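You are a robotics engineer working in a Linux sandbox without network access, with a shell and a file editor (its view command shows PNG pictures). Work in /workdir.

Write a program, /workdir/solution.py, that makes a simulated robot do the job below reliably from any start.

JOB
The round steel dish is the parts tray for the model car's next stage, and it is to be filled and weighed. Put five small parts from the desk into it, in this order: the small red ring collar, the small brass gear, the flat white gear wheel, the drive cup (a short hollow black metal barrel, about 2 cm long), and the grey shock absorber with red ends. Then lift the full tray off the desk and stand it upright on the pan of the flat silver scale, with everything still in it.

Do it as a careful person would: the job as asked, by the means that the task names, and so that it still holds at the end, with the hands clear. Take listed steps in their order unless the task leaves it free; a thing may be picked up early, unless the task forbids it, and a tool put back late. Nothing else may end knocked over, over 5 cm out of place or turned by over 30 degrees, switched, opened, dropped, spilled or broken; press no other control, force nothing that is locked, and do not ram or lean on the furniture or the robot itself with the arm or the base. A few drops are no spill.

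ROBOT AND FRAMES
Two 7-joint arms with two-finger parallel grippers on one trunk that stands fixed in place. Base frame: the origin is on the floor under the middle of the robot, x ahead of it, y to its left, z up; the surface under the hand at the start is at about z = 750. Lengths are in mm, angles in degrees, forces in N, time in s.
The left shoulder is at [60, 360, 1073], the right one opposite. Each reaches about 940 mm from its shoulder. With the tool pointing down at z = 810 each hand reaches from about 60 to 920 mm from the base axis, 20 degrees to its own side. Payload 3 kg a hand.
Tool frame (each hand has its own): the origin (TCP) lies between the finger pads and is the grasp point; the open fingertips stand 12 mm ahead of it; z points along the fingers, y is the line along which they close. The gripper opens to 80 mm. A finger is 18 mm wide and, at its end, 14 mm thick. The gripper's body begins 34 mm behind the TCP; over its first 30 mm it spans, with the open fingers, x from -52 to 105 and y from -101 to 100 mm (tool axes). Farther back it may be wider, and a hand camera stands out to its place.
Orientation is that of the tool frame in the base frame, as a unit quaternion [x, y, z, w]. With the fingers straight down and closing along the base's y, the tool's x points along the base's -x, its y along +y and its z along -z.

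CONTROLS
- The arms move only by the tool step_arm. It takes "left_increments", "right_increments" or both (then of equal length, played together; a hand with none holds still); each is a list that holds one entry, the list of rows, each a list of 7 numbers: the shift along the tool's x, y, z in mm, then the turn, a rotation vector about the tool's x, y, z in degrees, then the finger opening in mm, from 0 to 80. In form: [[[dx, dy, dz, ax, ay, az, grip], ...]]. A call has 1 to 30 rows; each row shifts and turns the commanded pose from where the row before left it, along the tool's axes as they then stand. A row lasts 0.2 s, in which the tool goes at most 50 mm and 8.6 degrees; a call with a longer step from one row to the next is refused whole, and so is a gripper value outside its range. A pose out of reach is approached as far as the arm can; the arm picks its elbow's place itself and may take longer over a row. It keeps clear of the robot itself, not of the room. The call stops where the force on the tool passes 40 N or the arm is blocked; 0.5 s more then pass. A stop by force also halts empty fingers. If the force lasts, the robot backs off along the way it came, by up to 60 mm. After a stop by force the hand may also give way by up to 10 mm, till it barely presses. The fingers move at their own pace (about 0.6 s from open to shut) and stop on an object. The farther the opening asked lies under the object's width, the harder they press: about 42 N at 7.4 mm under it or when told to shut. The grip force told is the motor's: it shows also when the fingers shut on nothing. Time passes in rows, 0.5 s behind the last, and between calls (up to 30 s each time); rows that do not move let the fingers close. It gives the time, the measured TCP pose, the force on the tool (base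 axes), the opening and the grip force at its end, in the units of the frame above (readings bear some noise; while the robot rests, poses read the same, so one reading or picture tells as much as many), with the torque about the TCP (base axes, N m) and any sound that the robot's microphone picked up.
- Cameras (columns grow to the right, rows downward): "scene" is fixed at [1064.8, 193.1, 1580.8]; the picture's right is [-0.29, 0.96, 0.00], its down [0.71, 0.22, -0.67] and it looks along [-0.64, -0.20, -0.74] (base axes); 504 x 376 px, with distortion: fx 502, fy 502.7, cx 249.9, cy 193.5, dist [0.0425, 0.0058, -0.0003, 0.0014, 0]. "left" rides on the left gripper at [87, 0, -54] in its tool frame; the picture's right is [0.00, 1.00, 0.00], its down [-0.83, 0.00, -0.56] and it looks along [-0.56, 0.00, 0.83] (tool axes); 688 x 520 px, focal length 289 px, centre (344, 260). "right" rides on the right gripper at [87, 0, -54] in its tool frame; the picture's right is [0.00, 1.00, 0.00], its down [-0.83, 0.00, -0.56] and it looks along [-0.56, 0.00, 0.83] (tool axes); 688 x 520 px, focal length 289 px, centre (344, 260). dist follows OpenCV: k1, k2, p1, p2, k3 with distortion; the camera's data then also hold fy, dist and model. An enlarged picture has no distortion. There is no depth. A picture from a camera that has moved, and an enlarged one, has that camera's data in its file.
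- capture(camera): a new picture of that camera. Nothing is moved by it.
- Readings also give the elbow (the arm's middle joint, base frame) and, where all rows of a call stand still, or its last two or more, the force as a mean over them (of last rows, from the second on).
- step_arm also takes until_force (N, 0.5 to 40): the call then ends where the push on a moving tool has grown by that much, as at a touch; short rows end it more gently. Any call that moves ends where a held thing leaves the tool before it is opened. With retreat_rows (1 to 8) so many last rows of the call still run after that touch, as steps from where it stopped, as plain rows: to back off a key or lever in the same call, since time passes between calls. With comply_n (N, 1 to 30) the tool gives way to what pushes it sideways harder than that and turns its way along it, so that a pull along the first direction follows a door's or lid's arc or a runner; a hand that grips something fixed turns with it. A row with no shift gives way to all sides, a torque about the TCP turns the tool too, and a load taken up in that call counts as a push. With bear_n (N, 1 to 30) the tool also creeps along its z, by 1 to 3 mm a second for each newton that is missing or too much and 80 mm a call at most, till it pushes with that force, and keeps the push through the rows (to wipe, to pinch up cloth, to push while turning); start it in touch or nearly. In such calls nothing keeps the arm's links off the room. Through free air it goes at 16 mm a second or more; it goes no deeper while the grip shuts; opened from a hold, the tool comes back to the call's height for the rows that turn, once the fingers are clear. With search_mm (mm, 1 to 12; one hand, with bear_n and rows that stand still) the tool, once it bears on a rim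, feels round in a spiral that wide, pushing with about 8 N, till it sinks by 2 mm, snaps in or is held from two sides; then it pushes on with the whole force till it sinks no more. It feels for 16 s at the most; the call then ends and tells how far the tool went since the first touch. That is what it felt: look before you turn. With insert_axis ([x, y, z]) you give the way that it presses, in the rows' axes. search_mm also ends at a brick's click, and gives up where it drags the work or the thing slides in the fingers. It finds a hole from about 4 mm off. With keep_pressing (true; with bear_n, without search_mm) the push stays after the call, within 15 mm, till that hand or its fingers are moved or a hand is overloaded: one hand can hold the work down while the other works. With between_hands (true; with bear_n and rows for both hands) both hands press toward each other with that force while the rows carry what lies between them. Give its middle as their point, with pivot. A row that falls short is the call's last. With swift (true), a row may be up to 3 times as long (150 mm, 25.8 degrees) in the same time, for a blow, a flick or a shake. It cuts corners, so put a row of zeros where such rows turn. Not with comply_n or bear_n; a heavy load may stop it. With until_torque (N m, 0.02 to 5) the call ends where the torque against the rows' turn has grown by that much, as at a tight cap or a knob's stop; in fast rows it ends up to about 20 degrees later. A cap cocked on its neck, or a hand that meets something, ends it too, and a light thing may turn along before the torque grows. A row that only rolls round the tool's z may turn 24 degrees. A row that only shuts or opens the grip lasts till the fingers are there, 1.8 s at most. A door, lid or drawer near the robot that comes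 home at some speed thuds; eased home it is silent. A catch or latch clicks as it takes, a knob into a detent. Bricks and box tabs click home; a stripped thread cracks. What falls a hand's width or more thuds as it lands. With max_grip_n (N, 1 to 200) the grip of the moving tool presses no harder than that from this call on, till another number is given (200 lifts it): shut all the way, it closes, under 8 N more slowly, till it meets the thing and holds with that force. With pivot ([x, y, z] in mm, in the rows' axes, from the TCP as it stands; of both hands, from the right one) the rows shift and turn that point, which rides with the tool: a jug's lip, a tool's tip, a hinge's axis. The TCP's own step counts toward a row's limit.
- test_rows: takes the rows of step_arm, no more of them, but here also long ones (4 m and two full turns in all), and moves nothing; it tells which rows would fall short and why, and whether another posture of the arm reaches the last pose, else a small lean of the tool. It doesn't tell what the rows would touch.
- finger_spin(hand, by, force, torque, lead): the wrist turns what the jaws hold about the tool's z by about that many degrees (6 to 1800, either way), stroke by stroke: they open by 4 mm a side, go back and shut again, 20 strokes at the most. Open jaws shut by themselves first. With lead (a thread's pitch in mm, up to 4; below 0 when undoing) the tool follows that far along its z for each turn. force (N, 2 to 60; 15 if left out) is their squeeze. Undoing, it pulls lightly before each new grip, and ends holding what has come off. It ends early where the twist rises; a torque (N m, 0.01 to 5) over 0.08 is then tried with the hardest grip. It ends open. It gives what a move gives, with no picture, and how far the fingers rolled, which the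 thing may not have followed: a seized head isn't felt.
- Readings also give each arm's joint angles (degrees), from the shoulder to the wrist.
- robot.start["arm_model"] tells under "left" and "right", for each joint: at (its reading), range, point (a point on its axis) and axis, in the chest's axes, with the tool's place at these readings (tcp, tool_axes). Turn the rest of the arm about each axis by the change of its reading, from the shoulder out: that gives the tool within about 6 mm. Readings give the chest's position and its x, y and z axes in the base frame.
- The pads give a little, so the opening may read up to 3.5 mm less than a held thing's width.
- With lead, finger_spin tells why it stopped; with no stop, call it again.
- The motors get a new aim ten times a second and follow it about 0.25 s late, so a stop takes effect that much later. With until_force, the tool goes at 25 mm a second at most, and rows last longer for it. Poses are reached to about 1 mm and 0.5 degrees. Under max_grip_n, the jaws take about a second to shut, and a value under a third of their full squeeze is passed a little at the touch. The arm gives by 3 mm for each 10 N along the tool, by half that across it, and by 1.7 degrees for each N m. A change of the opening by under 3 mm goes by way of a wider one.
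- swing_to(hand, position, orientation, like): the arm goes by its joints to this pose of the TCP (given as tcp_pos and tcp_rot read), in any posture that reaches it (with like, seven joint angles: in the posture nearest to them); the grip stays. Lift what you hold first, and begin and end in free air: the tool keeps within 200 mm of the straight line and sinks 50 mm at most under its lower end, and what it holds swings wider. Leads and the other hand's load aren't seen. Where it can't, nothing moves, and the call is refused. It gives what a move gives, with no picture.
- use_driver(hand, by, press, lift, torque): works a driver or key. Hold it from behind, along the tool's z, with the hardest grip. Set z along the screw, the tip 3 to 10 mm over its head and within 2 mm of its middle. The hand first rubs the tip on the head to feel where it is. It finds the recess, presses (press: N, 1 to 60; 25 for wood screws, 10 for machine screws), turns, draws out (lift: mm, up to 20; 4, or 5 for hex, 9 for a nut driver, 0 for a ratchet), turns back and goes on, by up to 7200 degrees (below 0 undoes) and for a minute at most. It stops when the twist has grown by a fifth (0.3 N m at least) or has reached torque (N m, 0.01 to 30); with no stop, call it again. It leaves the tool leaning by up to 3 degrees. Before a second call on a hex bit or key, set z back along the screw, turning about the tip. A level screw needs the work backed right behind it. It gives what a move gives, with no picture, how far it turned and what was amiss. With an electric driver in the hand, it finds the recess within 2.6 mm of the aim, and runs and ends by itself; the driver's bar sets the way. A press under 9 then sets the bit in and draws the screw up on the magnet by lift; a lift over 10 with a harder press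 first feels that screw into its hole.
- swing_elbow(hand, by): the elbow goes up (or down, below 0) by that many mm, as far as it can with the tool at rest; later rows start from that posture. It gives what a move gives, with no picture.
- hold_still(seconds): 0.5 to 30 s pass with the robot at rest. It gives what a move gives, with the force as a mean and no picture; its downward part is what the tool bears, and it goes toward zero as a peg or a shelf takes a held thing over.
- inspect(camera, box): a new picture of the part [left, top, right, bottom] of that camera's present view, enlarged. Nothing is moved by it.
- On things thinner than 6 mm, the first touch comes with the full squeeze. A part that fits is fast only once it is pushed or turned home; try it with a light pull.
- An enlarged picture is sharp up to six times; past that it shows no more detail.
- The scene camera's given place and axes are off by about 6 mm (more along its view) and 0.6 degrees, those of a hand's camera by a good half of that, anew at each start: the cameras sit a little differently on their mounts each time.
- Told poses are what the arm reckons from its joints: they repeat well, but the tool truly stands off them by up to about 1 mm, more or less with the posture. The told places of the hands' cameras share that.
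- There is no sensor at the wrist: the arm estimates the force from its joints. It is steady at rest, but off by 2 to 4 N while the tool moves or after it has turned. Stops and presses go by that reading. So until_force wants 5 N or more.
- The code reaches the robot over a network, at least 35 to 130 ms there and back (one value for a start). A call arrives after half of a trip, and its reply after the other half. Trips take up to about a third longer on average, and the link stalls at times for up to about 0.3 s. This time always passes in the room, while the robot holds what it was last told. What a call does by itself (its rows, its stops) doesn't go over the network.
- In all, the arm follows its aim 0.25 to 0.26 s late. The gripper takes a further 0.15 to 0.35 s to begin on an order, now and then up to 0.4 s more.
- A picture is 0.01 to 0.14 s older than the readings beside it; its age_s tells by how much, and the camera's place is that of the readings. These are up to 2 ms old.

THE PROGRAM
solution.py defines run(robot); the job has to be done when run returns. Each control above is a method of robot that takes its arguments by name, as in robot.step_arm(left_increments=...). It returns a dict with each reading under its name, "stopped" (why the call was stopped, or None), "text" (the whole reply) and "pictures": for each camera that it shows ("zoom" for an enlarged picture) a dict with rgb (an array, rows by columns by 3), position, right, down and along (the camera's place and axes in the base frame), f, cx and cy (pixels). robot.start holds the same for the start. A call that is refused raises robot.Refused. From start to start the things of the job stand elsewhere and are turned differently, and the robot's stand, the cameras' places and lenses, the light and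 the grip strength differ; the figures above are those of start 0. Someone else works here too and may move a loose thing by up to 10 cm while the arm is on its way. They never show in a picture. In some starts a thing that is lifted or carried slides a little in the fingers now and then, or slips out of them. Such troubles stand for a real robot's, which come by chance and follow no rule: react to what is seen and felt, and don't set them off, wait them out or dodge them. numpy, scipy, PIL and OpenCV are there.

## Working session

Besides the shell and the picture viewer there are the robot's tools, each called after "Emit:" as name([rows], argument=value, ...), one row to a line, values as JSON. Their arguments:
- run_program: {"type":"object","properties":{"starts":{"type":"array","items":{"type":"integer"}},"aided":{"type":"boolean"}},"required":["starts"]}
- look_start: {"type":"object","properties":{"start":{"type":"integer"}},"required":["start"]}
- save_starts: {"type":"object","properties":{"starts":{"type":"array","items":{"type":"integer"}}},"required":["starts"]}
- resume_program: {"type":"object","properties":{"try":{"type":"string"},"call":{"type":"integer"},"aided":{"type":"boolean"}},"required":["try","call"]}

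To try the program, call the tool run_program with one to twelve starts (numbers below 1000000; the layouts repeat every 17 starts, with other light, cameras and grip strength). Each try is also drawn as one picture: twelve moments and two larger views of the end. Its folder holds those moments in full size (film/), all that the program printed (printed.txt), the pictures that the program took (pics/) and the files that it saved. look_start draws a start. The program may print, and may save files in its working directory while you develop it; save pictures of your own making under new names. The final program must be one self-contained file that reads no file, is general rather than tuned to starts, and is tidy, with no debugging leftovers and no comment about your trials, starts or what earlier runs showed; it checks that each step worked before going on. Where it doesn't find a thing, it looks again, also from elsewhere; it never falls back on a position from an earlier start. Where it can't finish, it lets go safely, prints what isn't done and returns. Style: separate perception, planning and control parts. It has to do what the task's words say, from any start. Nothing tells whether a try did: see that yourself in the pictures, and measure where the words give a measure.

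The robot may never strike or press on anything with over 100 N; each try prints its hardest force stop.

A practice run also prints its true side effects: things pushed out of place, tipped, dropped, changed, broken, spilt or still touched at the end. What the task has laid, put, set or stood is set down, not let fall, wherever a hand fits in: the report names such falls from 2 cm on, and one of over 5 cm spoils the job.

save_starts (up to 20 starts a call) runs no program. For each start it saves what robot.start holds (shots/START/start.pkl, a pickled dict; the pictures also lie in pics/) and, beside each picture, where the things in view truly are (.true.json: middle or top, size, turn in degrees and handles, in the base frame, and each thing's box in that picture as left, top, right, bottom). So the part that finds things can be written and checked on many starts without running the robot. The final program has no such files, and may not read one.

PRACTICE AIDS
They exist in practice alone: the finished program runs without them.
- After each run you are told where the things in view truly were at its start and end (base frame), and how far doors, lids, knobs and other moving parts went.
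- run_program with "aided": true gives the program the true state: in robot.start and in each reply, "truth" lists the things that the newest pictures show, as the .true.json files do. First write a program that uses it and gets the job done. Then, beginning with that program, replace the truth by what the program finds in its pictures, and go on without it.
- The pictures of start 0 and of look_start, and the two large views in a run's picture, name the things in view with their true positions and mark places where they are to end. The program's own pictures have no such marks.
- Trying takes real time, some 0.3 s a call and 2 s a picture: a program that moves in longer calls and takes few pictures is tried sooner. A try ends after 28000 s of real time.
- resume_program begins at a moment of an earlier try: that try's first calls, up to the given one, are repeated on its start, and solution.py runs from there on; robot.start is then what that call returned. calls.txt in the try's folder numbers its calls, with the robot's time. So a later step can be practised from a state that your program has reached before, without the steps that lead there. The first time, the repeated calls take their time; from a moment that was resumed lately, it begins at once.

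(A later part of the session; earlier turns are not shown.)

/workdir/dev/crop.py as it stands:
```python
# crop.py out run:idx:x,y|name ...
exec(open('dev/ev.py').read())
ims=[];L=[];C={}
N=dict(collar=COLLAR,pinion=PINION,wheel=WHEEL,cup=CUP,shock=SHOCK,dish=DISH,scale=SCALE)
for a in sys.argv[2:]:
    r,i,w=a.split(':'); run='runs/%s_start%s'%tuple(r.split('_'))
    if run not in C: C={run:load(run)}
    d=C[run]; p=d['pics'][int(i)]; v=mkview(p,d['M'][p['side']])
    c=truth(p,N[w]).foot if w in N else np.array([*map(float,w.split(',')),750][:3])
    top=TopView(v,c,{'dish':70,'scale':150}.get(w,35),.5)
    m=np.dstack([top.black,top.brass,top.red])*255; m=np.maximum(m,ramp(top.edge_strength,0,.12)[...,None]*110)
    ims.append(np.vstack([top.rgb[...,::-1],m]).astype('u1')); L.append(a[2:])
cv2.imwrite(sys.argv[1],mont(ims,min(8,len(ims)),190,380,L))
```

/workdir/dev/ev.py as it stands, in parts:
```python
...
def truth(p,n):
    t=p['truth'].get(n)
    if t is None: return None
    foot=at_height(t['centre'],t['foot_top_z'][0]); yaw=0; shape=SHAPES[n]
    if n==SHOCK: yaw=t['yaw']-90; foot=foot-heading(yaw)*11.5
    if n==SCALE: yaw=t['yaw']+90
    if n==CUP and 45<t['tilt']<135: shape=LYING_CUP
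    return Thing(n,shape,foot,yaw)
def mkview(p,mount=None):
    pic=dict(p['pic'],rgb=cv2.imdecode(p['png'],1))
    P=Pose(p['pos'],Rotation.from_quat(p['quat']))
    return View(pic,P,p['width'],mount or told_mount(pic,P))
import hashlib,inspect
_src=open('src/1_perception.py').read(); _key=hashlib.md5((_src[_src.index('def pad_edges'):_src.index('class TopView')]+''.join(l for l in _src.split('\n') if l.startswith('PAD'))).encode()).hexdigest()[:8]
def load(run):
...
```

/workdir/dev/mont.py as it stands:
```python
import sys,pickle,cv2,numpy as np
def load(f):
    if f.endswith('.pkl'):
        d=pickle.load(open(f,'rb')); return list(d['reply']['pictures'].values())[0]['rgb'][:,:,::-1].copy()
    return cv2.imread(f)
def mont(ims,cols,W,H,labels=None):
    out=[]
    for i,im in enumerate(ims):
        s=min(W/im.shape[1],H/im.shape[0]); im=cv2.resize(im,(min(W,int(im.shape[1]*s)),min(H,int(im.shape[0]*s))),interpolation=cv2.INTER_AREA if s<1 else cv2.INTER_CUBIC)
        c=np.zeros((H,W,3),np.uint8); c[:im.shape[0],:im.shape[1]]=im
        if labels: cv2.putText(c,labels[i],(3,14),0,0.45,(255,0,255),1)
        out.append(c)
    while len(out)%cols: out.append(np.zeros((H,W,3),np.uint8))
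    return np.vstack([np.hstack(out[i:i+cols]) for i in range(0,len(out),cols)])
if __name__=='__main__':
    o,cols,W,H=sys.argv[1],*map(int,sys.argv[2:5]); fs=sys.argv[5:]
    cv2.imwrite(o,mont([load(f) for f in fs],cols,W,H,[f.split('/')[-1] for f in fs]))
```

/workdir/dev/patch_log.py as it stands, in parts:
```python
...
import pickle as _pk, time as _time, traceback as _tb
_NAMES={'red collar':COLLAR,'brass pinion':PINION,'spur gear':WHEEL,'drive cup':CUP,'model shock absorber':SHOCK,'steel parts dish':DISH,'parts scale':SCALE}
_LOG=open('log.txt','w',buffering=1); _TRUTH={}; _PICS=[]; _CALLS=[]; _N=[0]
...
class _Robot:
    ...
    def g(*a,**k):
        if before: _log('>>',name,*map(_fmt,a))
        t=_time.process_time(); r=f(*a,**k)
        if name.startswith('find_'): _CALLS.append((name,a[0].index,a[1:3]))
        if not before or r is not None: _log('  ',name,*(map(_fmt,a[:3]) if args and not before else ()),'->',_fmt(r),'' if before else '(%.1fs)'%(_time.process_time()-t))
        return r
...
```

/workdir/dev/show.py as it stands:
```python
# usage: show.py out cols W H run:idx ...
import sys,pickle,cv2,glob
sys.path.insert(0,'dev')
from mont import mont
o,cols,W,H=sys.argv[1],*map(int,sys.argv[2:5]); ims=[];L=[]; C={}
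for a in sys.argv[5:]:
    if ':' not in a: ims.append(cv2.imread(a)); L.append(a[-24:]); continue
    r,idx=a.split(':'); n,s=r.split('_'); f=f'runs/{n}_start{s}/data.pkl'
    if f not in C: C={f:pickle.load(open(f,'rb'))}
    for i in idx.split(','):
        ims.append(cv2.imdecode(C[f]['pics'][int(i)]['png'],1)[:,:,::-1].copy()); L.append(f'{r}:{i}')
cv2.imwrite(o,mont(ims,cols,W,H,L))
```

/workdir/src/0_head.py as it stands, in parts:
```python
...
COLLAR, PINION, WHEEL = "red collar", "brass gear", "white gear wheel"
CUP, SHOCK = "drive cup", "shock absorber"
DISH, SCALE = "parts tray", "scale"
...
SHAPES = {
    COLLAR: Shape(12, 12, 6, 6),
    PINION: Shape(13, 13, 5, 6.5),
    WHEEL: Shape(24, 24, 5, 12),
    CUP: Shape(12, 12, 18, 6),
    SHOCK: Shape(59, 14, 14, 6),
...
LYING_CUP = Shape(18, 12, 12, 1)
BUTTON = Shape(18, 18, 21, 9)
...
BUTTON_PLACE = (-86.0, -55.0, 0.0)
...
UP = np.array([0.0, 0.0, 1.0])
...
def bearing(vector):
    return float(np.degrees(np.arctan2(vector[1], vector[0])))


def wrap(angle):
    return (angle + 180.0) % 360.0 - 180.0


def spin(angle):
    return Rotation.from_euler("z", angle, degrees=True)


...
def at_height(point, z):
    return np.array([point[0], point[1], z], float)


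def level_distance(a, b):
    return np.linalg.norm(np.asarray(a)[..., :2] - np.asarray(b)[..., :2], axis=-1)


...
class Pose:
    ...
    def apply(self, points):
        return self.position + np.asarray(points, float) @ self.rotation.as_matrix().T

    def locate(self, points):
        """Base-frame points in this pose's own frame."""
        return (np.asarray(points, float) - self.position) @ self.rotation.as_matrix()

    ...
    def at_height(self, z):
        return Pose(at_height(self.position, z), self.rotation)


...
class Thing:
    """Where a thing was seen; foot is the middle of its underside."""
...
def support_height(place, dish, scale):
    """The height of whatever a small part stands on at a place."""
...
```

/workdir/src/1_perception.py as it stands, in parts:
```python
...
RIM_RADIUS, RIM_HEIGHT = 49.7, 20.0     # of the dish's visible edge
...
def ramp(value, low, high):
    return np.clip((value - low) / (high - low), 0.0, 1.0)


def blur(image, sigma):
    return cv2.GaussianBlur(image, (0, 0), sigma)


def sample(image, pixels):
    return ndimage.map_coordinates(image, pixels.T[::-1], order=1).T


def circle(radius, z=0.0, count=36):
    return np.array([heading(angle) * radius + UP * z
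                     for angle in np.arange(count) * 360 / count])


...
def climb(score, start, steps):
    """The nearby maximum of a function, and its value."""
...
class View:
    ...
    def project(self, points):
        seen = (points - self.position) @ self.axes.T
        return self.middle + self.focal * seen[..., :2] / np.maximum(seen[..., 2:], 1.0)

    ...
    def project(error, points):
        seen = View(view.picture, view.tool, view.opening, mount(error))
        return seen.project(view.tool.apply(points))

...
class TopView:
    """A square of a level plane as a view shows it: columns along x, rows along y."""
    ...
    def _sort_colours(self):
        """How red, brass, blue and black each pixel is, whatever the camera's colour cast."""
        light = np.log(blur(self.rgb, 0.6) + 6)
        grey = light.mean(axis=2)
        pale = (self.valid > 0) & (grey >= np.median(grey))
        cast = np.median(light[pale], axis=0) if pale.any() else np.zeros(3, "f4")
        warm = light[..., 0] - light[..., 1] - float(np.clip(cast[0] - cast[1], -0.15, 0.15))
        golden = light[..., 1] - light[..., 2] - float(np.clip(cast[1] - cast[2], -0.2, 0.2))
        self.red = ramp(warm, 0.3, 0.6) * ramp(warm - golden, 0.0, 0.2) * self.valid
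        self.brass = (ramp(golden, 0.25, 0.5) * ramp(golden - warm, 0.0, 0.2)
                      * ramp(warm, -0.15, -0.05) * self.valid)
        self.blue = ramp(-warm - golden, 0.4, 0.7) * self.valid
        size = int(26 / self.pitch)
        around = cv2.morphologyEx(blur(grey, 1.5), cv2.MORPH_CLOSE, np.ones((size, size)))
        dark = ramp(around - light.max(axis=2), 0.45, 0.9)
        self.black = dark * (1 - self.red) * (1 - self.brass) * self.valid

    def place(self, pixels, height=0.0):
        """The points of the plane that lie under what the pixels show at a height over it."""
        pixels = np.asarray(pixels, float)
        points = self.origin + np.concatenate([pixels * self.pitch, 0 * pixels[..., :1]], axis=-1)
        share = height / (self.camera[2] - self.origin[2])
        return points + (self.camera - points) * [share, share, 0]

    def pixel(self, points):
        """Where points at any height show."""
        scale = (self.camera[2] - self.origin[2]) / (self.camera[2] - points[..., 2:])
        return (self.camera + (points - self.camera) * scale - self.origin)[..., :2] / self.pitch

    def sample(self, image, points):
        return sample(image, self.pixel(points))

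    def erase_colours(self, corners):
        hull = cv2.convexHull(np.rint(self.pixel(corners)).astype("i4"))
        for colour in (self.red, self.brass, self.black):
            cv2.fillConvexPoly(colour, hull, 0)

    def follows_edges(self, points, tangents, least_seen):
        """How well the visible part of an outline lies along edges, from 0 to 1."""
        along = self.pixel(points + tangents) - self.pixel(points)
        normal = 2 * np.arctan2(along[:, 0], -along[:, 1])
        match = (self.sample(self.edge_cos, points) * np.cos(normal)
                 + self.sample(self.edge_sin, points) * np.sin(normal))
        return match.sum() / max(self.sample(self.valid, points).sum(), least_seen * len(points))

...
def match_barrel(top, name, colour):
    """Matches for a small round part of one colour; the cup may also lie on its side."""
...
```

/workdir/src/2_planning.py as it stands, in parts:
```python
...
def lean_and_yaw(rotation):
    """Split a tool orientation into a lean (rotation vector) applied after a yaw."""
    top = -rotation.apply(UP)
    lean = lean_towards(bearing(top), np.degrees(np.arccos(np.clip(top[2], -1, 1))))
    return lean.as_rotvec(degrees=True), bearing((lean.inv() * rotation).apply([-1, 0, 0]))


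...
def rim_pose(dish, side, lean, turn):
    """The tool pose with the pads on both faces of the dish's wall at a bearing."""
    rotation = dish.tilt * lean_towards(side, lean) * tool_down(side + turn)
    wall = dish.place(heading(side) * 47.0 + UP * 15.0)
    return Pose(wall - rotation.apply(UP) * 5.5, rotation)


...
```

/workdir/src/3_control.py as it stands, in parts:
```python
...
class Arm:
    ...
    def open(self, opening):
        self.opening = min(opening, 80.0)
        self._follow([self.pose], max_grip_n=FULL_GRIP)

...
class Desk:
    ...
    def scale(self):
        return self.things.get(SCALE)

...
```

```bash
cd /workdir && cat > dev/e4.py <<'EOF'
exec(open('dev/ev.py').read())
rim, tangents = circle(RIM_RADIUS, RIM_HEIGHT, 120), spin(90).apply(circle(1.0, 0, 120))
ims=[];L=[]
for run in sys.argv[1:]:
    d=load(run)
    for i,p in enumerate(d['pics']):
        P=Pose(p['pos'],Rotation.from_quat(p['quat']))
        lean,yaw=lean_and_yaw(P.rotation)
        if not(1<p['width']<6 and np.linalg.norm(lean)>15): continue
        v=mkview(p,d['M'][p['side']])
        side=bearing(-P.rotation.apply(UP))
        D=Thing(DISH,SHAPES[DISH],np.zeros(3)); g=rim_pose(D,side,20,wrap(yaw-side))
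        foot=P.apply(g.locate(D.foot))
        top=TopView(v,foot+UP*RIM_HEIGHT,80,.8)
        def rate(x):
            pts=at_height(x,foot[2])+rim
            pts=pts+(top.camera-pts.mean(0))*x[2]/100
            return top.follows_edges(pts,tangents,.6)-(x[2]/8)**2
        x,s=climb(rate,[*foot[:2],0],[1,1,1])
        def pose(x):
            R=Rotation.from_rotvec(P.rotation.apply([x[1],x[2],x[3]]),degrees=True)
            return P.position+R.apply(foot+rim-P.position)+P.rotation.apply(UP)*x[0],R.apply(tangents)
        def rate2(x): return top.follows_edges(*pose(x),.6)
        t0=time.time()
        gs=sorted(itertools.product(range(-2,11,2),range(-8,9,2),range(-8,9,4),(-3,0,3)),key=rate2)[-3:]
        x2,s2=max((climb(rate2,g,[1,1,1,1]) for g in gs),key=lambda r:r[1])
        sag=(foot[2]+RIM_HEIGHT-pose(x2)[0][:,2]).max()
        t=p['truth'][DISH]
        print(run[-11:],i,'s0 %.2f'%rate([*foot[:2],0]),'shift',x-[*foot[:2],0],'%.2f'%s,'|',x2,'%.2f sag %.1f'%(s2,sag),'true sag %.1f'%(foot[2]-t['foot_top_z'][0]),t['tilt'],'%.1f'%(time.time()-t0))
        im=v.rgb[...,::-1].copy()
        for q in v.project(foot+rim)[::3]: cv2.circle(im,tuple(q.astype(int)),1,(0,0,255),-1)
        for q in v.project(pose(x2)[0])[::3]: cv2.circle(im,tuple(q.astype(int)),1,(0,255,0),-1)
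        ims.append(im[150:450,40:440]); L.append(run[-7:])
cv2.imwrite('view/a2.png',mont(ims[:12],4,360,270,L[:12]))
EOF
python3 dev/e4.py runs/006* runs/007*
```

```text
/006_start1 32 s0 0.53 shift [2.4 2.3 0.2] 0.69 | [-0.4  1.6  0.7  0.7] 0.82 sag -0.3 true sag 0.8 1 0.2
/006_start9 35 s0 0.44 shift [2.3 0.6 0.7] 0.60 | [-0.3  0.4  0.4  6.3] 0.85 sag 1.0 true sag 1.2 1 0.2
007_start17 31 s0 0.51 shift [-0.6 -1.7  1.8] 0.61 | [ 0.8  0.4 -1.7  4.1] 0.84 sag 3.0 true sag 4.2 2 0.1
007_start20 33 s0 0.82 shift [-0.5 -0.4 -0.5] 0.83 | [ 0.4  0.1  0.  -1.8] 0.86 sag 0.8 true sag 1.5 1 0.2
007_start21 30 s0 0.80 shift [1.3 2.3 0.3] 0.91 | [ 0.2  0.8 -0.  -1.6] 0.92 sag 0.3 true sag 1.0 1 0.2
007_start22 31 s0 0.83 shift [ 1.1  1.1 -0.2] 0.89 | [-0.2  0.4  0.6 -1.2] 0.91 sag 0.4 true sag 1.7 1 0.2
007_start23 41 s0 0.69 shift [ 1.5 -1.1  0.5] 0.80 | [-0.2  0.2  0.8  2.7] 0.81 sag -0.1 true sag 1.2 0 0.2
007_start25 32 s0 0.23 shift [ 2.3 -4.6  0.5] 0.45 | [0.1 1.3 0.3 5.9] 0.76 sag 0.9 true sag -0.0 1 0.2
007_start27 30 s0 0.51 shift [ 1.3 -1.   2.1] 0.66 | [-0.1  0.8 -0.2  4.1] 0.89 sag 0.8 true sag 1.3 1 0.2
007_start29 32 s0 0.75 shift [ 1.4 -0.4  0.8] 0.81 | [ 1.4  0.9 -0.4  2.1] 0.86 sag 1.8 true sag 0.7 0 0.2
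007_start30 41 s0 0.20 shift [-0.3 -5.5  0. ] 0.48 | [9.  0.1 5.1 0.1] 0.90 sag 12.4 true sag 14.8 6 0.2
```

View /workdir/view/a2.png

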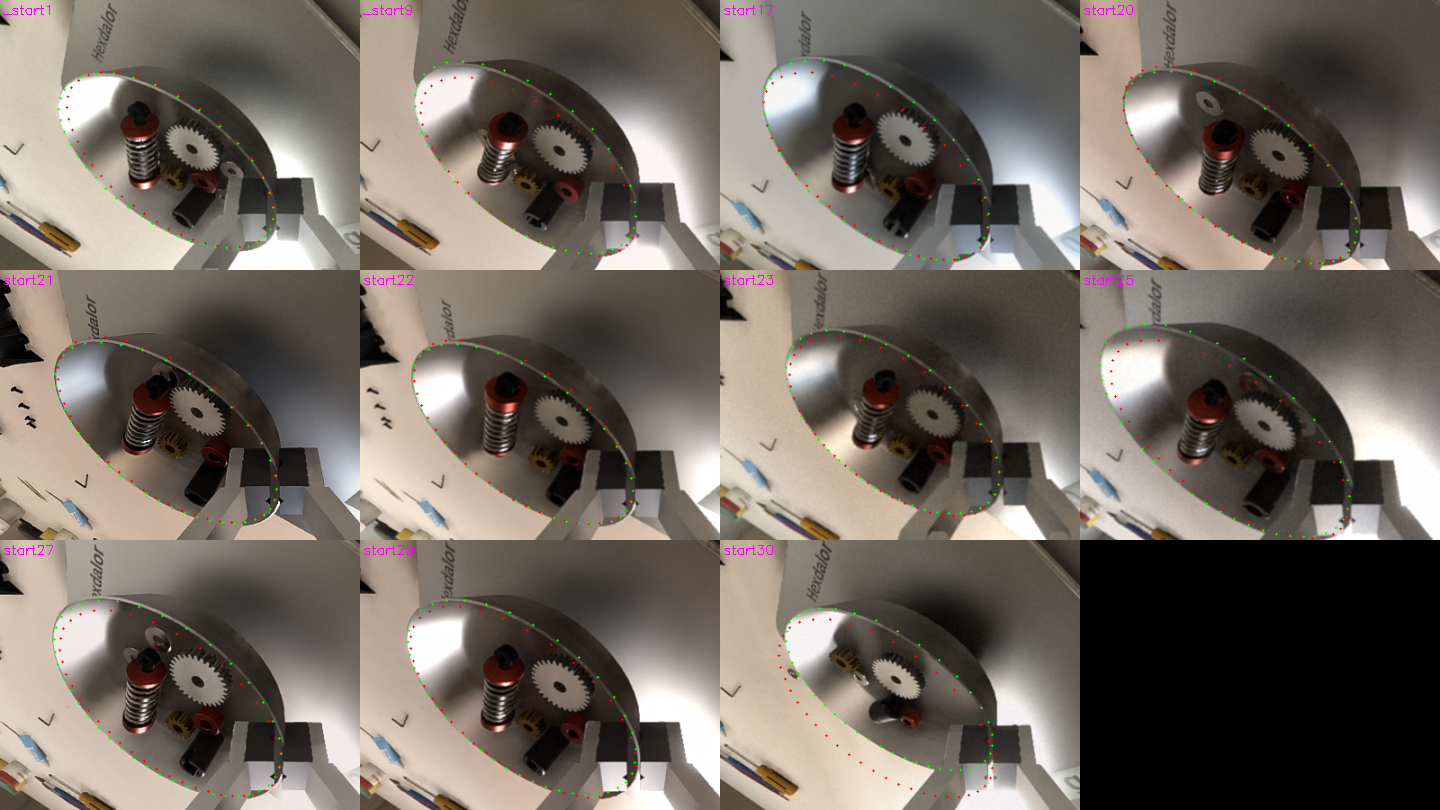

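```bash
cd /workdir && dev/lg runs/007_start19/log.txt | grep "find_parts" | head -8 | cut -c1-330; dev/lg runs/007_start30/log.txt | grep "find_parts" | head -8 | cut -c1-330; for r in runs/006* runs/007*; do echo -n "$r: "; dev/lg $r/log.txt | grep "find_parts" | head -8 | grep -o "<drive cup[^>]*>" | tr '\n' ' ' | sed 's/drive cup //g'; echo; done
```

```text
 find_parts pic2 [530. 165. 750.] 150 -> [<brass gear [545.1 308.1 750. ] yaw 0 h 5 s 0.58>] (0.5s)
 find_parts pic3 [530. 435. 750.] 150 -> [<brass gear [545.5 308. 750. ] yaw 0 h 5 s 0.56>] (0.5s)
 find_parts pic4 [750. 165. 750.] 150 -> [<red collar [715.3 184.9 750. ] yaw 0 h 6 s 0.88>] (0.5s)
 find_parts pic5 [750. 435. 750.] 150 -> [] (0.5s)
 find_parts pic8 [ 530. -365. 750.] 150 -> [<white gear wheel [ 532.4 -219.6 750. ] yaw 0 h 5 s 0.77>] (0.8s)
 find_parts pic9 [530. -95. 750.] 150 -> [<white gear wheel [ 532.3 -219.6 750. ] yaw 0 h 5 s 0.80> <shock absorber [598.4 -41.1 750. ] yaw 32 h 14 s 0.66>] (1.3s)
 find_parts pic10 [ 750. -365. 750.] 150 -> [] (1.1s)
 find_parts pic11 [750. -95. 750.] 150 -> [<red collar [614.6 -30.6 750. ] yaw 0 h 6 s 0.55>] (1.3s)
 find_parts pic2 [530. 165. 750.] 150 -> [<brass gear [639.3 302.5 750. ] yaw 0 h 5 s 0.67> <drive cup [474.7 234.6 750. ] yaw 0 h 18 s 0.56> <shock absorber [649.3 241.5 750. ] yaw -117 h 14 s 0.89>] (0.8s)
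 find_parts pic3 [530. 435. 750.] 150 -> [<red collar [437. 417.1 750. ] yaw 0 h 6 s 0.78> <brass gear [639.2 302.5 750. ] yaw 0 h 5 s 0.74>] (0.6s)
 find_parts pic4 [750. 165. 750.] 150 -> [<brass gear [639.6 302.5 750. ] yaw 0 h 5 s 0.77> <shock absorber [649.1 241.3 750. ] yaw -117 h 14 s 0.94>] (0.6s)
 find_parts pic5 [750. 435. 750.] 150 -> [<brass gear [639.7 302.5 750. ] yaw 0 h 5 s 0.78>] (0.5s)
 find_parts pic8 [ 530. -365. 750.] 150 -> [<white gear wheel [ 580.5 -253.9 750. ] yaw 0 h 5 s 0.81>] (0.5s)
 find_parts pic9 [530. -95. 750.] 150 -> [] (1.3s)
 find_parts pic10 [ 750. -365. 750.] 150 -> [<drive cup [ 707.6 -404.1 750. ] yaw 60 h 12 s 0.58>] (1.0s)
 find_parts pic11 [750. -95. 750.] 150 -> [] (1.1s)
runs/006_start1: <[630.7 -0.8 750. ] yaw 0 h 18 s 0.87> <[ 707.7 -404.7 750. ] yaw 60 h 12 s 0.55> <[630.7 -0.7 750. ] yaw 0 h 18 s 0.90> 
runs/006_start9: <[477.5 -93.9 750. ] yaw 0 h 18 s 0.88> 
runs/007_start17: <[543.4 65.2 750. ] yaw 0 h 18 s 0.93> 
runs/007_start19: 
runs/007_start20: <[651.2 184.9 750. ] yaw 0 h 18 s 0.67> <[ 808.4 -402.2 750. ] yaw 60 h 12 s 0.63> 
runs/007_start21: <[671.2 202.9 750. ] yaw 0 h 18 s 0.88> <[670.7 202.9 750. ] yaw 0 h 18 s 0.91> 
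runs/007_start22: <[ 592.2 -166.6 750. ] yaw 0 h 18 s 0.80> <[ 592.2 -166.6 750. ] yaw 0 h 18 s 0.76> 
runs/007_start23: <[731.2 178.6 750. ] yaw 0 h 18 s 0.90> 
runs/007_start25: <[ 757.8 -458.7 750. ] yaw 60 h 12 s 0.56> <[698. -16.9 750. ] yaw 0 h 18 s 0.78> 
runs/007_start27: <[504.6 170.7 750. ] yaw 0 h 18 s 0.78> <[ 757.8 -454.3 750. ] yaw 60 h 12 s 0.55> 
runs/007_start29: <[551.7 148.2 750. ] yaw 0 h 18 s 0.90> <[ 755.4 -455.8 750. ] yaw 60 h 12 s 0.56> 
runs/007_start30: <[474.7 234.6 750. ] yaw 0 h 18 s 0.56> <[ 707.6 -404.1 750. ] yaw 60 h 12 s 0.58> 
```

```bash
cd /workdir && python3 dev/show.py view/a1.png 3 460 400 007_19:0,1,2,3,4,5
```

```text
(no output)
```

View /workdir/view/a1.png

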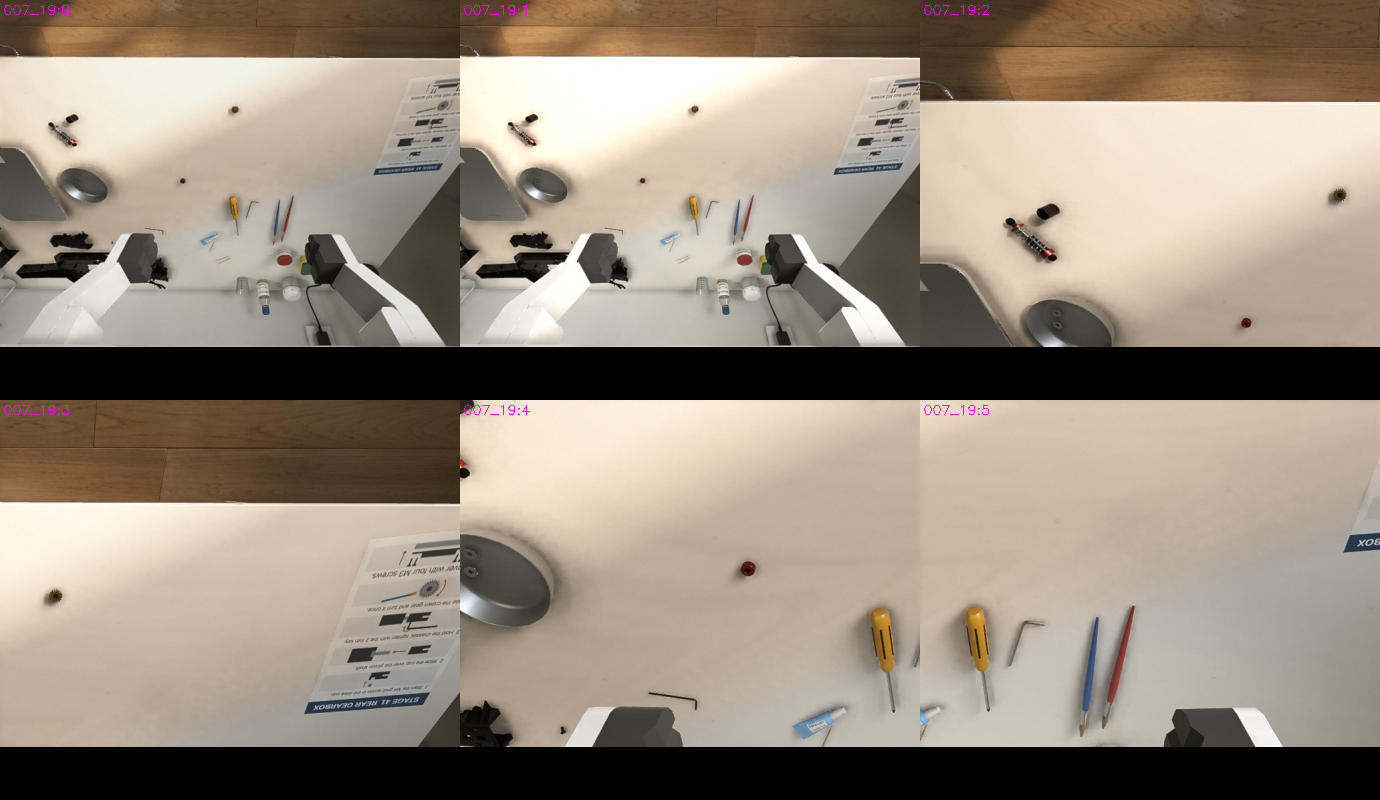

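```bash
cd /workdir && python3 dev/crop.py view/a1.png 007_19:9:cup 007_30:2:cup 007_20:4:cup 007_22:9:cup 007_27:2:cup 007_30:10:707,-404 007_20:10:808,-402 007_19:2:pinion; dev/lg runs/007_start19/log.txt | grep "find_parts" | grep -o "pic[0-9]* .*<drive cup[^>]*>" | sed 's/\[.*<drive//' | head -12
```

```text
pic13  cup [568. 679.2 750. ] yaw 90 h 12 s 0.69>
pic15  cup [567.6 678.8 750. ] yaw 90 h 12 s 0.69>
pic29  cup [569. 675.1 750. ] yaw 0 h 18 s 0.79>
pic30  cup [606.1 665.9 750. ] yaw 90 h 12 s 0.67>
pic31  cup [571.1 676.2 750. ] yaw 90 h 12 s 0.61>
pic32  cup [570.3 675.3 750. ] yaw 0 h 18 s 0.79>
pic33  cup [569.3 681.6 750. ] yaw 90 h 12 s 0.75>
pic34  cup [569.4 675.6 750. ] yaw 0 h 18 s 0.81>
pic35  cup [606.1 666.4 750. ] yaw 90 h 12 s 0.67>
pic36  cup [571.5 676.3 750. ] yaw 90 h 12 s 0.60>
pic37  cup [570.1 675. 750. ] yaw 0 h 18 s 0.80>
pic38  cup [569.1 682.2 750. ] yaw 90 h 12 s 0.74>
```

View /workdir/view/a1.png

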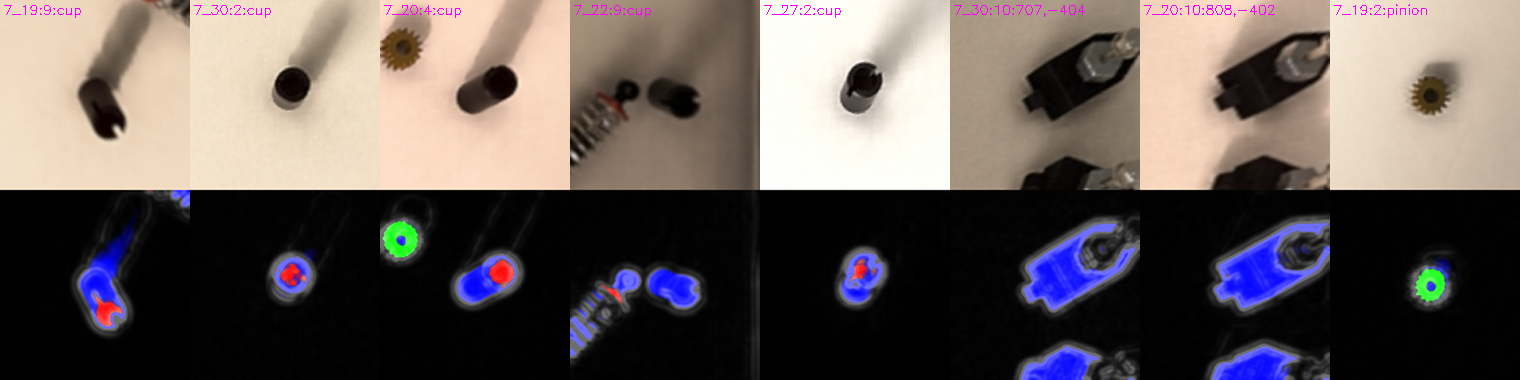

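```bash
cd /workdir && cat > dev/e5.py <<'EOF'
exec(open('dev/ev.py').read())
import matplotlib; matplotlib.use('Agg'); import matplotlib.pyplot as plt
EOF
python3 -c "import matplotlib" 2>&1 | tail -1
cat > dev/e5.py <<'EOF'
exec(open('dev/ev.py').read())
np.set_printoptions(precision=0)
for run in sys.argv[1:]:
    d=load(run); out={}
    for i,p in enumerate(d['pics']):
        if p['pic']['f']<300 or p['width']<70: continue
        v=mkview(p,d['M'].get(p['side']))
        for n,r,h in ((COLLAR,4.3,6),(CUP,3,18),(PINION,4,5)):
            t=truth(p,n)
            if t is None or t.shape!=SHAPES[n]: continue
            px=v.project(t.foot+circle(r,h)); ar=v.project(t.foot+circle(20))
            if ar.min()<0 or (ar>np.array(v.rgb.shape[1::-1])-1).any() or sample(v.unhidden,ar).min()<1: continue
            c=np.median([sample(v.rgb[...,k].astype('f4'),px) for k in range(3)],axis=1)
            a=np.quantile(sample(v.rgb.mean(2),ar),.6)
            out.setdefault((n[:5],t.foot[2]>752),[]).append((*c,a))
    print(run[-7:],*[f"{k[0]}{'*'*k[1]} {' '.join('%d'%x for x in np.median(out[k],0))} |" for k in sorted(out)])
EOF
python3 dev/e5.py runs/005* runs/006* runs/007*
```

```text
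ModuleNotFoundError: No module named 'matplotlib'Traceback (most recent call last):
  File "/workdir/dev/e5.py", line 16, in <module>
    print(run[-7:],*[f"{k[0]}{'*'*k[1]} {' '.join('%d'%x for x in np.median(out[k],0))} |" for k in sorted(out)])
                              ~~~^~~~~
TypeError: can't multiply sequence by non-int of type 'numpy.bool'
```

```bash
cd /workdir && sed -i "s/t.foot\[2\]>752)/int(t.foot[2]>752))/; s/n\[:5\]/n[:3]/" dev/e5.py && python3 dev/e5.py runs/005* runs/006* runs/007*
```

```text
start11 bra 90 65 27 143 | bra* 16 11 11 82 | dri 5 3 2 185 | dri* 6 5 4 80 | red 94 25 13 187 | red* 110 36 24 77 |
start15 bra 107 90 44 174 | dri 10 9 9 190 | red 105 37 27 192 | red* 72 25 18 96 |
start16 bra 114 82 31 207 | dri 3 2 1 141 | red 90 26 14 198 |
_start3 bra 125 94 39 192 | bra* 59 46 19 85 | dri 6 4 3 181 | dri* 3 2 2 82 | red 127 41 26 209 | red* 87 28 17 84 |
_start5 bra 93 67 27 191 | dri 3 1 1 122 | red 66 27 23 168 |
_start7 bra 110 81 35 207 | dri 13 11 11 147 | red 93 27 16 190 |
_start1 bra 106 79 32 175 | bra* 107 81 33 82 | dri 17 13 10 170 | dri* 6 5 4 76 | red 67 19 10 175 | red* 96 29 17 90 |
_start9 bra 109 81 38 225 | bra* 113 82 35 65 | dri 3 1 1 186 | dri* 8 5 5 71 | red 82 27 19 224 | red* 99 28 17 91 |
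start17 bra 121 96 46 210 | bra* 85 68 30 76 | dri 5 3 3 194 | dri* 5 4 3 73 | red 66 22 14 179 | red* 82 26 17 94 |
start19 bra 77 57 23 221 | bra* 62 45 16 51 | dri 13 2 2 210 | red 71 21 11 163 | red* 71 19 11 69 |
start20 bra 92 63 26 227 | bra* 94 64 25 74 | dri 15 3 2 223 | dri* 7 5 4 64 | red 90 30 20 170 | red* 81 21 11 90 |
start21 bra 71 48 16 163 | bra* 87 59 21 85 | dri 9 5 5 172 | dri* 4 3 2 71 | red 87 29 21 178 | red* 87 22 11 91 |
start22 bra 108 74 34 193 | bra* 77 55 19 55 | dri 3 1 0 104 | dri* 3 1 1 52 | red 100 60 50 196 | red* 67 16 7 67 |
start23 bra 84 61 28 166 | bra* 78 55 19 54 | dri 6 4 2 136 | dri* 5 3 2 67 | red 75 27 17 157 | red* 91 25 13 76 |
start25 bra 88 69 33 213 | bra* 89 67 29 58 | dri 9 7 7 162 | dri* 6 5 4 66 | red 83 25 17 191 | red* 79 21 13 72 |
start27 bra 124 99 45 229 | bra* 130 104 49 122 | dri 16 10 10 244 | dri* 10 8 7 92 | red 94 28 17 243 | red* 115 38 26 125 |
start29 bra 87 62 24 201 | bra* 77 52 18 52 | dri 6 2 3 201 | dri* 7 4 3 57 | red 64 15 7 197 | red* 76 19 10 66 |
start30 bra 92 69 27 180 | bra* 80 58 22 64 | dri 10 4 3 200 | dri* 8 6 4 61 | red 66 17 8 195 | red* 64 16 8 64 |
```

```bash
cd /workdir && python3 - <<'EOF'
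import re
f='src/1_perception.py'; s=open(f).read()
old=s[s.index("        light = np.log(blur(self.rgb, 0.6) + 6)"):s.index("    def place(self, pixels, height=0.0):")]
new='''        smooth = blur(self.rgb, 0.6)
        light = np.log(smooth + 6)
        grey = light.mean(axis=2)
        pale = (self.valid > 0) & (grey >= np.median(grey))
        cast = np.median(light[pale], axis=0) if pale.any() else np.zeros(3, "f4")
        warm = light[..., 0] - light[..., 1] - float(np.clip(cast[0] - cast[1], -0.15, 0.15))
        golden = light[..., 1] - light[..., 2] - float(np.clip(cast[1] - cast[2], -0.2, 0.2))
        lit = ramp(smooth[..., 0], 18, 32) * self.valid     # near black, hues mean nothing
        self.red = ramp(warm, 0.3, 0.6) * ramp(warm - golden, 0.0, 0.2) * lit
        self.brass = (ramp(golden, 0.25, 0.5) * ramp(golden - warm, 0.0, 0.2)
                      * ramp(warm, -0.15, -0.05) * lit)
        self.blue = ramp(-warm - golden, 0.4, 0.7) * self.valid
        size = int(26 / self.pitch)
        around = cv2.morphologyEx(blur(grey, 1.5), cv2.MORPH_CLOSE, np.ones((size, size)))
        self.darkness = around - light.max(axis=2)
        self.black = ramp(self.darkness, 0.45, 0.9) * (1 - self.red) * (1 - self.brass) * self.valid

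'''
s=s.replace(old,new); open(f,'w').write(s)
EOF
python3 dev/crop.py view/a1.png 007_19:9:cup 007_30:2:cup 007_19:13:568,679 007_19:29:569,675 007_19:30:606,666 007_30:43:cup 007_30:44:cup 007_19:4:collar
```

```text
(no output)
```

View /workdir/view/a1.png

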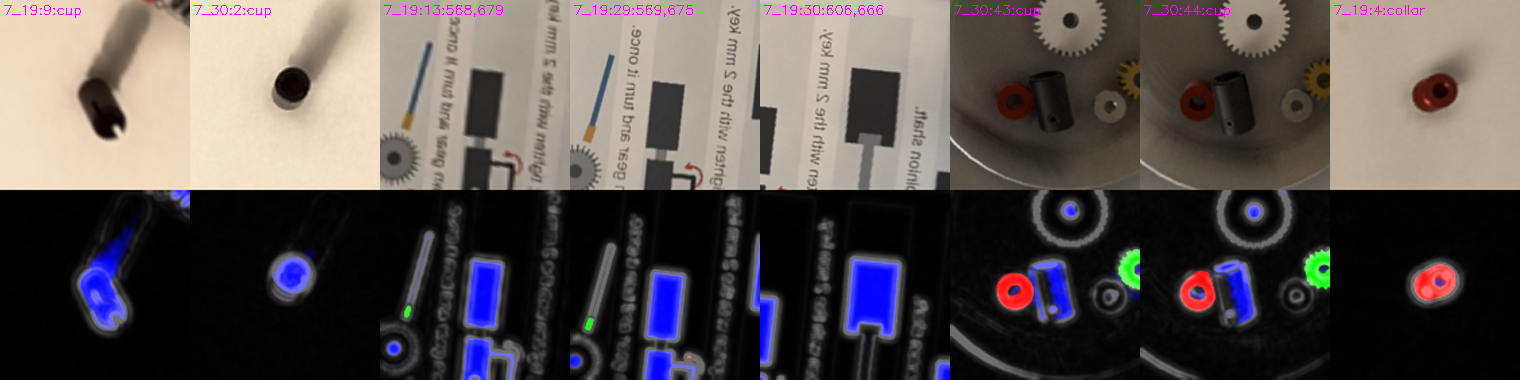

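```bash
cd /workdir && cat > dev/e6.py <<'EOF'
exec(open('dev/ev.py').read())
R=[]
def feats(top,colour,foot,solid):
    half = int(45 / top.pitch)
    corners = top.pixel(foot + solid); middle = corners.mean(axis=0)
    filled = np.zeros((2 * half + 1,) * 2, np.uint8)
    hull = cv2.convexHull(np.rint((corners - middle + half) * 16).astype("i4"))
    cv2.fillConvexPoly(filled, hull, 1, shift=4)
    away = cv2.distanceTransform(1 - filled, cv2.DIST_L2, 5) * top.pitch
    g=lambda im:cv2.getRectSubPix(im.astype('f4'), filled.shape, tuple(middle))
    c=g(colour); ins=away==0; ar=(away > 0.6) & (away < 3)
    def spill(p):
        labels, _ = ndimage.label(blur(p, 1.5 / top.pitch) > 0.6)
        return np.isin(labels, labels[(filled > 0) & (labels > 0)])[away > 3].sum() / ins.sum()
    dk=g(top.darkness); raw=g(top.rgb.mean(2))
    edge=g(top.edges)[(away>0)&(away<.6)]
    return dict(inside=c[ins].mean(),around=c[ar].mean(),spill=spill(c),spill2=spill(c*ramp(dk,.8,1.3)),edge=edge.mean(),deep=np.quantile(raw[ins],.1)/np.median(raw[(away>3)&(away<12)]),busy=g(top.busy)[(away>4)&(away<30)].mean(),valid=g(top.valid)[ar].mean())
for run in sys.argv[2:]:
    d=load(run)
    for nm,i,a in d['calls']:
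        if nm!='find_parts' or i<0: continue
        p=d['pics'][i]; v=mkview(p,d['M'][p['side']]); c,reach=a[0],a[1]
        t=truth(p,CUP); dish,scale=truth(p,DISH),truth(p,SCALE)
        if t is None: continue
        far=v.position[2]>1000
        if not far and level_distance(t.foot,c)>reach and reach<70 and c[1]<600: continue
        lev=support_height(t.foot,dish,scale) if not far else 750
        top=TopView(v,at_height(c,lev),reach+(100 if far else 10),.5)
        sh=truth(p,SHOCK)
        if scale: top.erase_colours(scale.place(circle(BUTTON.width / 2 + 4, BUTTON.height) + BUTTON_PLACE))
        if sh: top.erase_colours(sh.place(np.vstack([circle(radius, along)[:, ::-1] + UP * 7 for radius, along in ((4, -31), (8.5, -23), (8.5, 24), (4, 31))])))
        ms=sorted(match_barrel(top,CUP,top.black),key=lambda m:-m.score); kept=[]
        for m in ms:
            if any(level_distance(m.foot,k.foot)<12 for k in kept): continue
            kept.append(m); true=level_distance(m.foot,t.foot)<9 and abs(t.foot[2]-lev)<6
            if not true and (m.score<.3 or level_distance(m.foot,t.foot)<45): continue
            if support_height(m.foot,dish,scale)!=lev: continue
            up=np.vstack([circle(6),circle(6,18)]); solid=up if m.shape is not LYING_CUP else spin(m.yaw).apply(up[:,::-1]+[-9,0,6])
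            R.append(dict(feats(top,top.black,m.foot,solid),score=m.score,true=true,far=far,lev=lev,lying=m.shape is LYING_CUP,tag=f"{run.split('/')[-1].replace('start','')}:{i}:%d,%d"%tuple(m.foot[:2])))
pickle.dump(R,open(sys.argv[1],'wb'))
EOF
export OMP_NUM_THREADS=1; (python3 dev/e6.py /tmp/f1.pkl runs/006* runs/007_start{17,19,20,21} & python3 dev/e6.py /tmp/f2.pkl runs/007_start{22,23,25,27,29,30}; wait)
cat > dev/e6s.py <<'EOF'
import pickle,numpy as np
R=sum((pickle.load(open(f'/tmp/f{k}.pkl','rb')) for k in (1,2)),[])
K='score inside around spill spill2 edge deep busy valid'.split(); print(K)
def grp(r):
    x,y=map(int,r['tag'].split(':')[2].split(','))
    if r['true']: return 'T '+('far' if r['far'] else 'desk' if r['lev']==750 else 'dish')+(' L' if r['lying'] else '')
    return 'F '+('sheet' if y>560 and x<720 else 'hub' if y<-330 else 'other')
G={}
for r in R:
    if r['valid']>.97: G.setdefault(grp(r),[]).append(r)
for g in sorted(G):
    print(g,len(G[g]))
    for q in (0,.1,.5,.9,1): print('   ',q,*['%.2f'%np.quantile([r[k] for r in G[g]],q) for k in K])
    for r in sorted(G[g],key=lambda r:r['score']*(1 if r['true'] else -1))[:3]: print('      ',r['tag'],*['%.2f'%r[k] for k in K],'L'*int(r['lying']))
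EOF
python3 dev/e6s.py
```

```text
['score', 'inside', 'around', 'spill', 'spill2', 'edge', 'deep', 'busy', 'valid']
F hub 33
    0 0.31 0.34 0.00 0.00 0.00 0.76 0.04 0.05 1.00
    0.1 0.37 0.75 0.18 0.03 0.00 0.91 0.05 0.19 1.00
    0.5 0.53 0.98 0.32 0.27 0.11 0.97 0.07 0.23 1.00
    0.9 0.59 1.00 0.38 0.37 0.24 0.98 0.23 0.53 1.00
    1 0.68 1.00 0.42 0.41 0.33 0.99 0.26 0.54 1.00
       007_30:8:708,-404 0.68 0.99 0.27 0.20 0.07 0.98 0.05 0.19 1.00 L
       007_30:24:708,-404 0.66 1.00 0.29 0.20 0.07 0.98 0.05 0.19 1.00 L
       007_20:10:808,-402 0.62 0.99 0.32 0.21 0.08 0.98 0.09 0.23 1.00 L
F other 45
    0 0.30 0.32 0.00 0.00 0.00 0.45 0.01 0.06 0.98
    0.1 0.31 0.38 0.00 0.00 0.00 0.59 0.03 0.12 1.00
    0.5 0.40 0.51 0.05 0.00 0.00 0.79 0.16 0.19 1.00
    0.9 0.51 0.65 0.15 0.11 0.00 0.89 0.75 0.27 1.00
    1 0.57 0.73 0.36 0.24 0.21 0.95 0.83 0.34 1.00
       007_30:68:684,-33 0.57 0.57 0.00 0.00 0.00 0.95 0.09 0.18 1.00 
       007_17:11:963,-40 0.54 0.69 0.11 0.00 0.00 0.74 0.36 0.06 1.00 L
       007_30:22:870,-241 0.54 0.72 0.17 0.00 0.00 0.81 0.69 0.14 1.00 
F sheet 176
    0 0.30 0.38 0.00 0.00 0.00 0.57 0.22 0.10 1.00
    0.1 0.35 0.44 0.00 0.00 0.00 0.68 0.23 0.19 1.00
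    0.5 0.55 0.67 0.05 0.00 0.00 0.86 0.26 0.36 1.00
    0.9 0.75 0.93 0.34 0.09 0.03 0.98 0.32 0.41 1.00
    1 0.82 1.00 0.41 0.36 0.07 0.99 0.41 0.47 1.00
       007_19:49:569,676 0.82 0.83 0.02 0.00 0.00 0.98 0.32 0.39 1.00 
       007_19:34:569,675 0.82 0.83 0.02 0.00 0.00 0.98 0.32 0.39 1.00 
       007_19:64:568,675 0.82 0.83 0.02 0.00 0.00 0.98 0.31 0.38 1.00 
T desk 12
    0 0.83 0.81 0.00 0.00 0.00 0.98 0.01 0.00 1.00
    0.1 0.85 0.89 0.00 0.00 0.00 0.98 0.01 0.00 1.00
    0.5 0.88 0.91 0.03 0.00 0.00 0.99 0.01 0.00 1.00
    0.9 0.94 0.94 0.06 0.00 0.00 1.00 0.02 0.13 1.00
    1 0.95 0.96 0.07 0.00 0.00 1.00 0.03 0.17 1.00
       007_22:22:593,-166 0.83 0.81 0.00 0.00 0.00 0.98 0.02 0.14 1.00 
       007_20:21:650,184 0.85 0.90 0.04 0.00 0.00 0.99 0.01 0.01 1.00 
       007_27:21:504,170 0.85 0.90 0.05 0.00 0.00 0.99 0.03 0.00 1.00 
T dish 46
    0 0.62 0.64 0.00 0.00 0.00 0.86 0.03 0.21 1.00
    0.1 0.73 0.75 0.00 0.00 0.00 0.92 0.03 0.24 1.00
    0.5 0.78 0.81 0.02 0.00 0.00 0.97 0.06 0.30 1.00
    0.9 0.88 0.91 0.06 0.00 0.00 0.99 0.08 0.37 1.00
    1 0.89 0.93 0.12 0.00 0.00 0.99 0.12 0.44 1.00
       007_22:27:634,4 0.62 0.64 0.00 0.00 0.00 0.93 0.04 0.21 1.00 
       007_25:35:728,-153 0.64 0.65 0.00 0.00 0.00 0.86 0.05 0.30 1.00 
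       006_9:37:681,-100 0.71 0.72 0.00 0.00 0.00 0.94 0.04 0.34 1.00 
T dish L 3
    0 0.47 0.53 0.00 0.00 0.00 0.94 0.19 0.22 1.00
    0.1 0.47 0.53 0.01 0.00 0.00 0.94 0.19 0.23 1.00
    0.5 0.49 0.54 0.04 0.00 0.00 0.94 0.23 0.25 1.00
    0.9 0.76 0.83 0.04 0.00 0.00 0.97 0.25 0.28 1.00
    1 0.82 0.90 0.04 0.00 0.00 0.97 0.26 0.28 1.00
       007_30:43:699,-93 0.47 0.54 0.04 0.00 0.00 0.94 0.26 0.25 1.00 L
       007_30:44:699,-93 0.49 0.53 0.00 0.00 0.00 0.94 0.23 0.22 1.00 L
       007_30:45:699,-93 0.82 0.90 0.04 0.00 0.00 0.97 0.19 0.28 1.00 L
T far 31
    0 -0.54 0.70 0.00 0.00 0.00 0.78 0.01 0.00 1.00
    0.1 0.75 0.80 0.00 0.00 0.00 0.92 0.01 0.00 1.00
    0.5 0.88 0.89 0.00 0.00 0.00 0.98 0.02 0.01 1.00
    0.9 0.93 0.93 0.12 0.00 0.00 1.00 0.05 0.10 1.00
    1 0.94 0.94 0.20 0.88 0.80 1.00 0.10 0.14 1.00
       007_29:9:552,142 -0.54 0.70 0.20 0.88 0.80 0.79 0.10 0.11 1.00 
       007_19:9:560,-9 0.71 0.85 0.13 0.06 0.00 0.99 0.03 0.02 1.00 
       007_25:9:698,-16 0.75 0.78 0.04 0.00 0.00 0.78 0.08 0.00 1.00 
```

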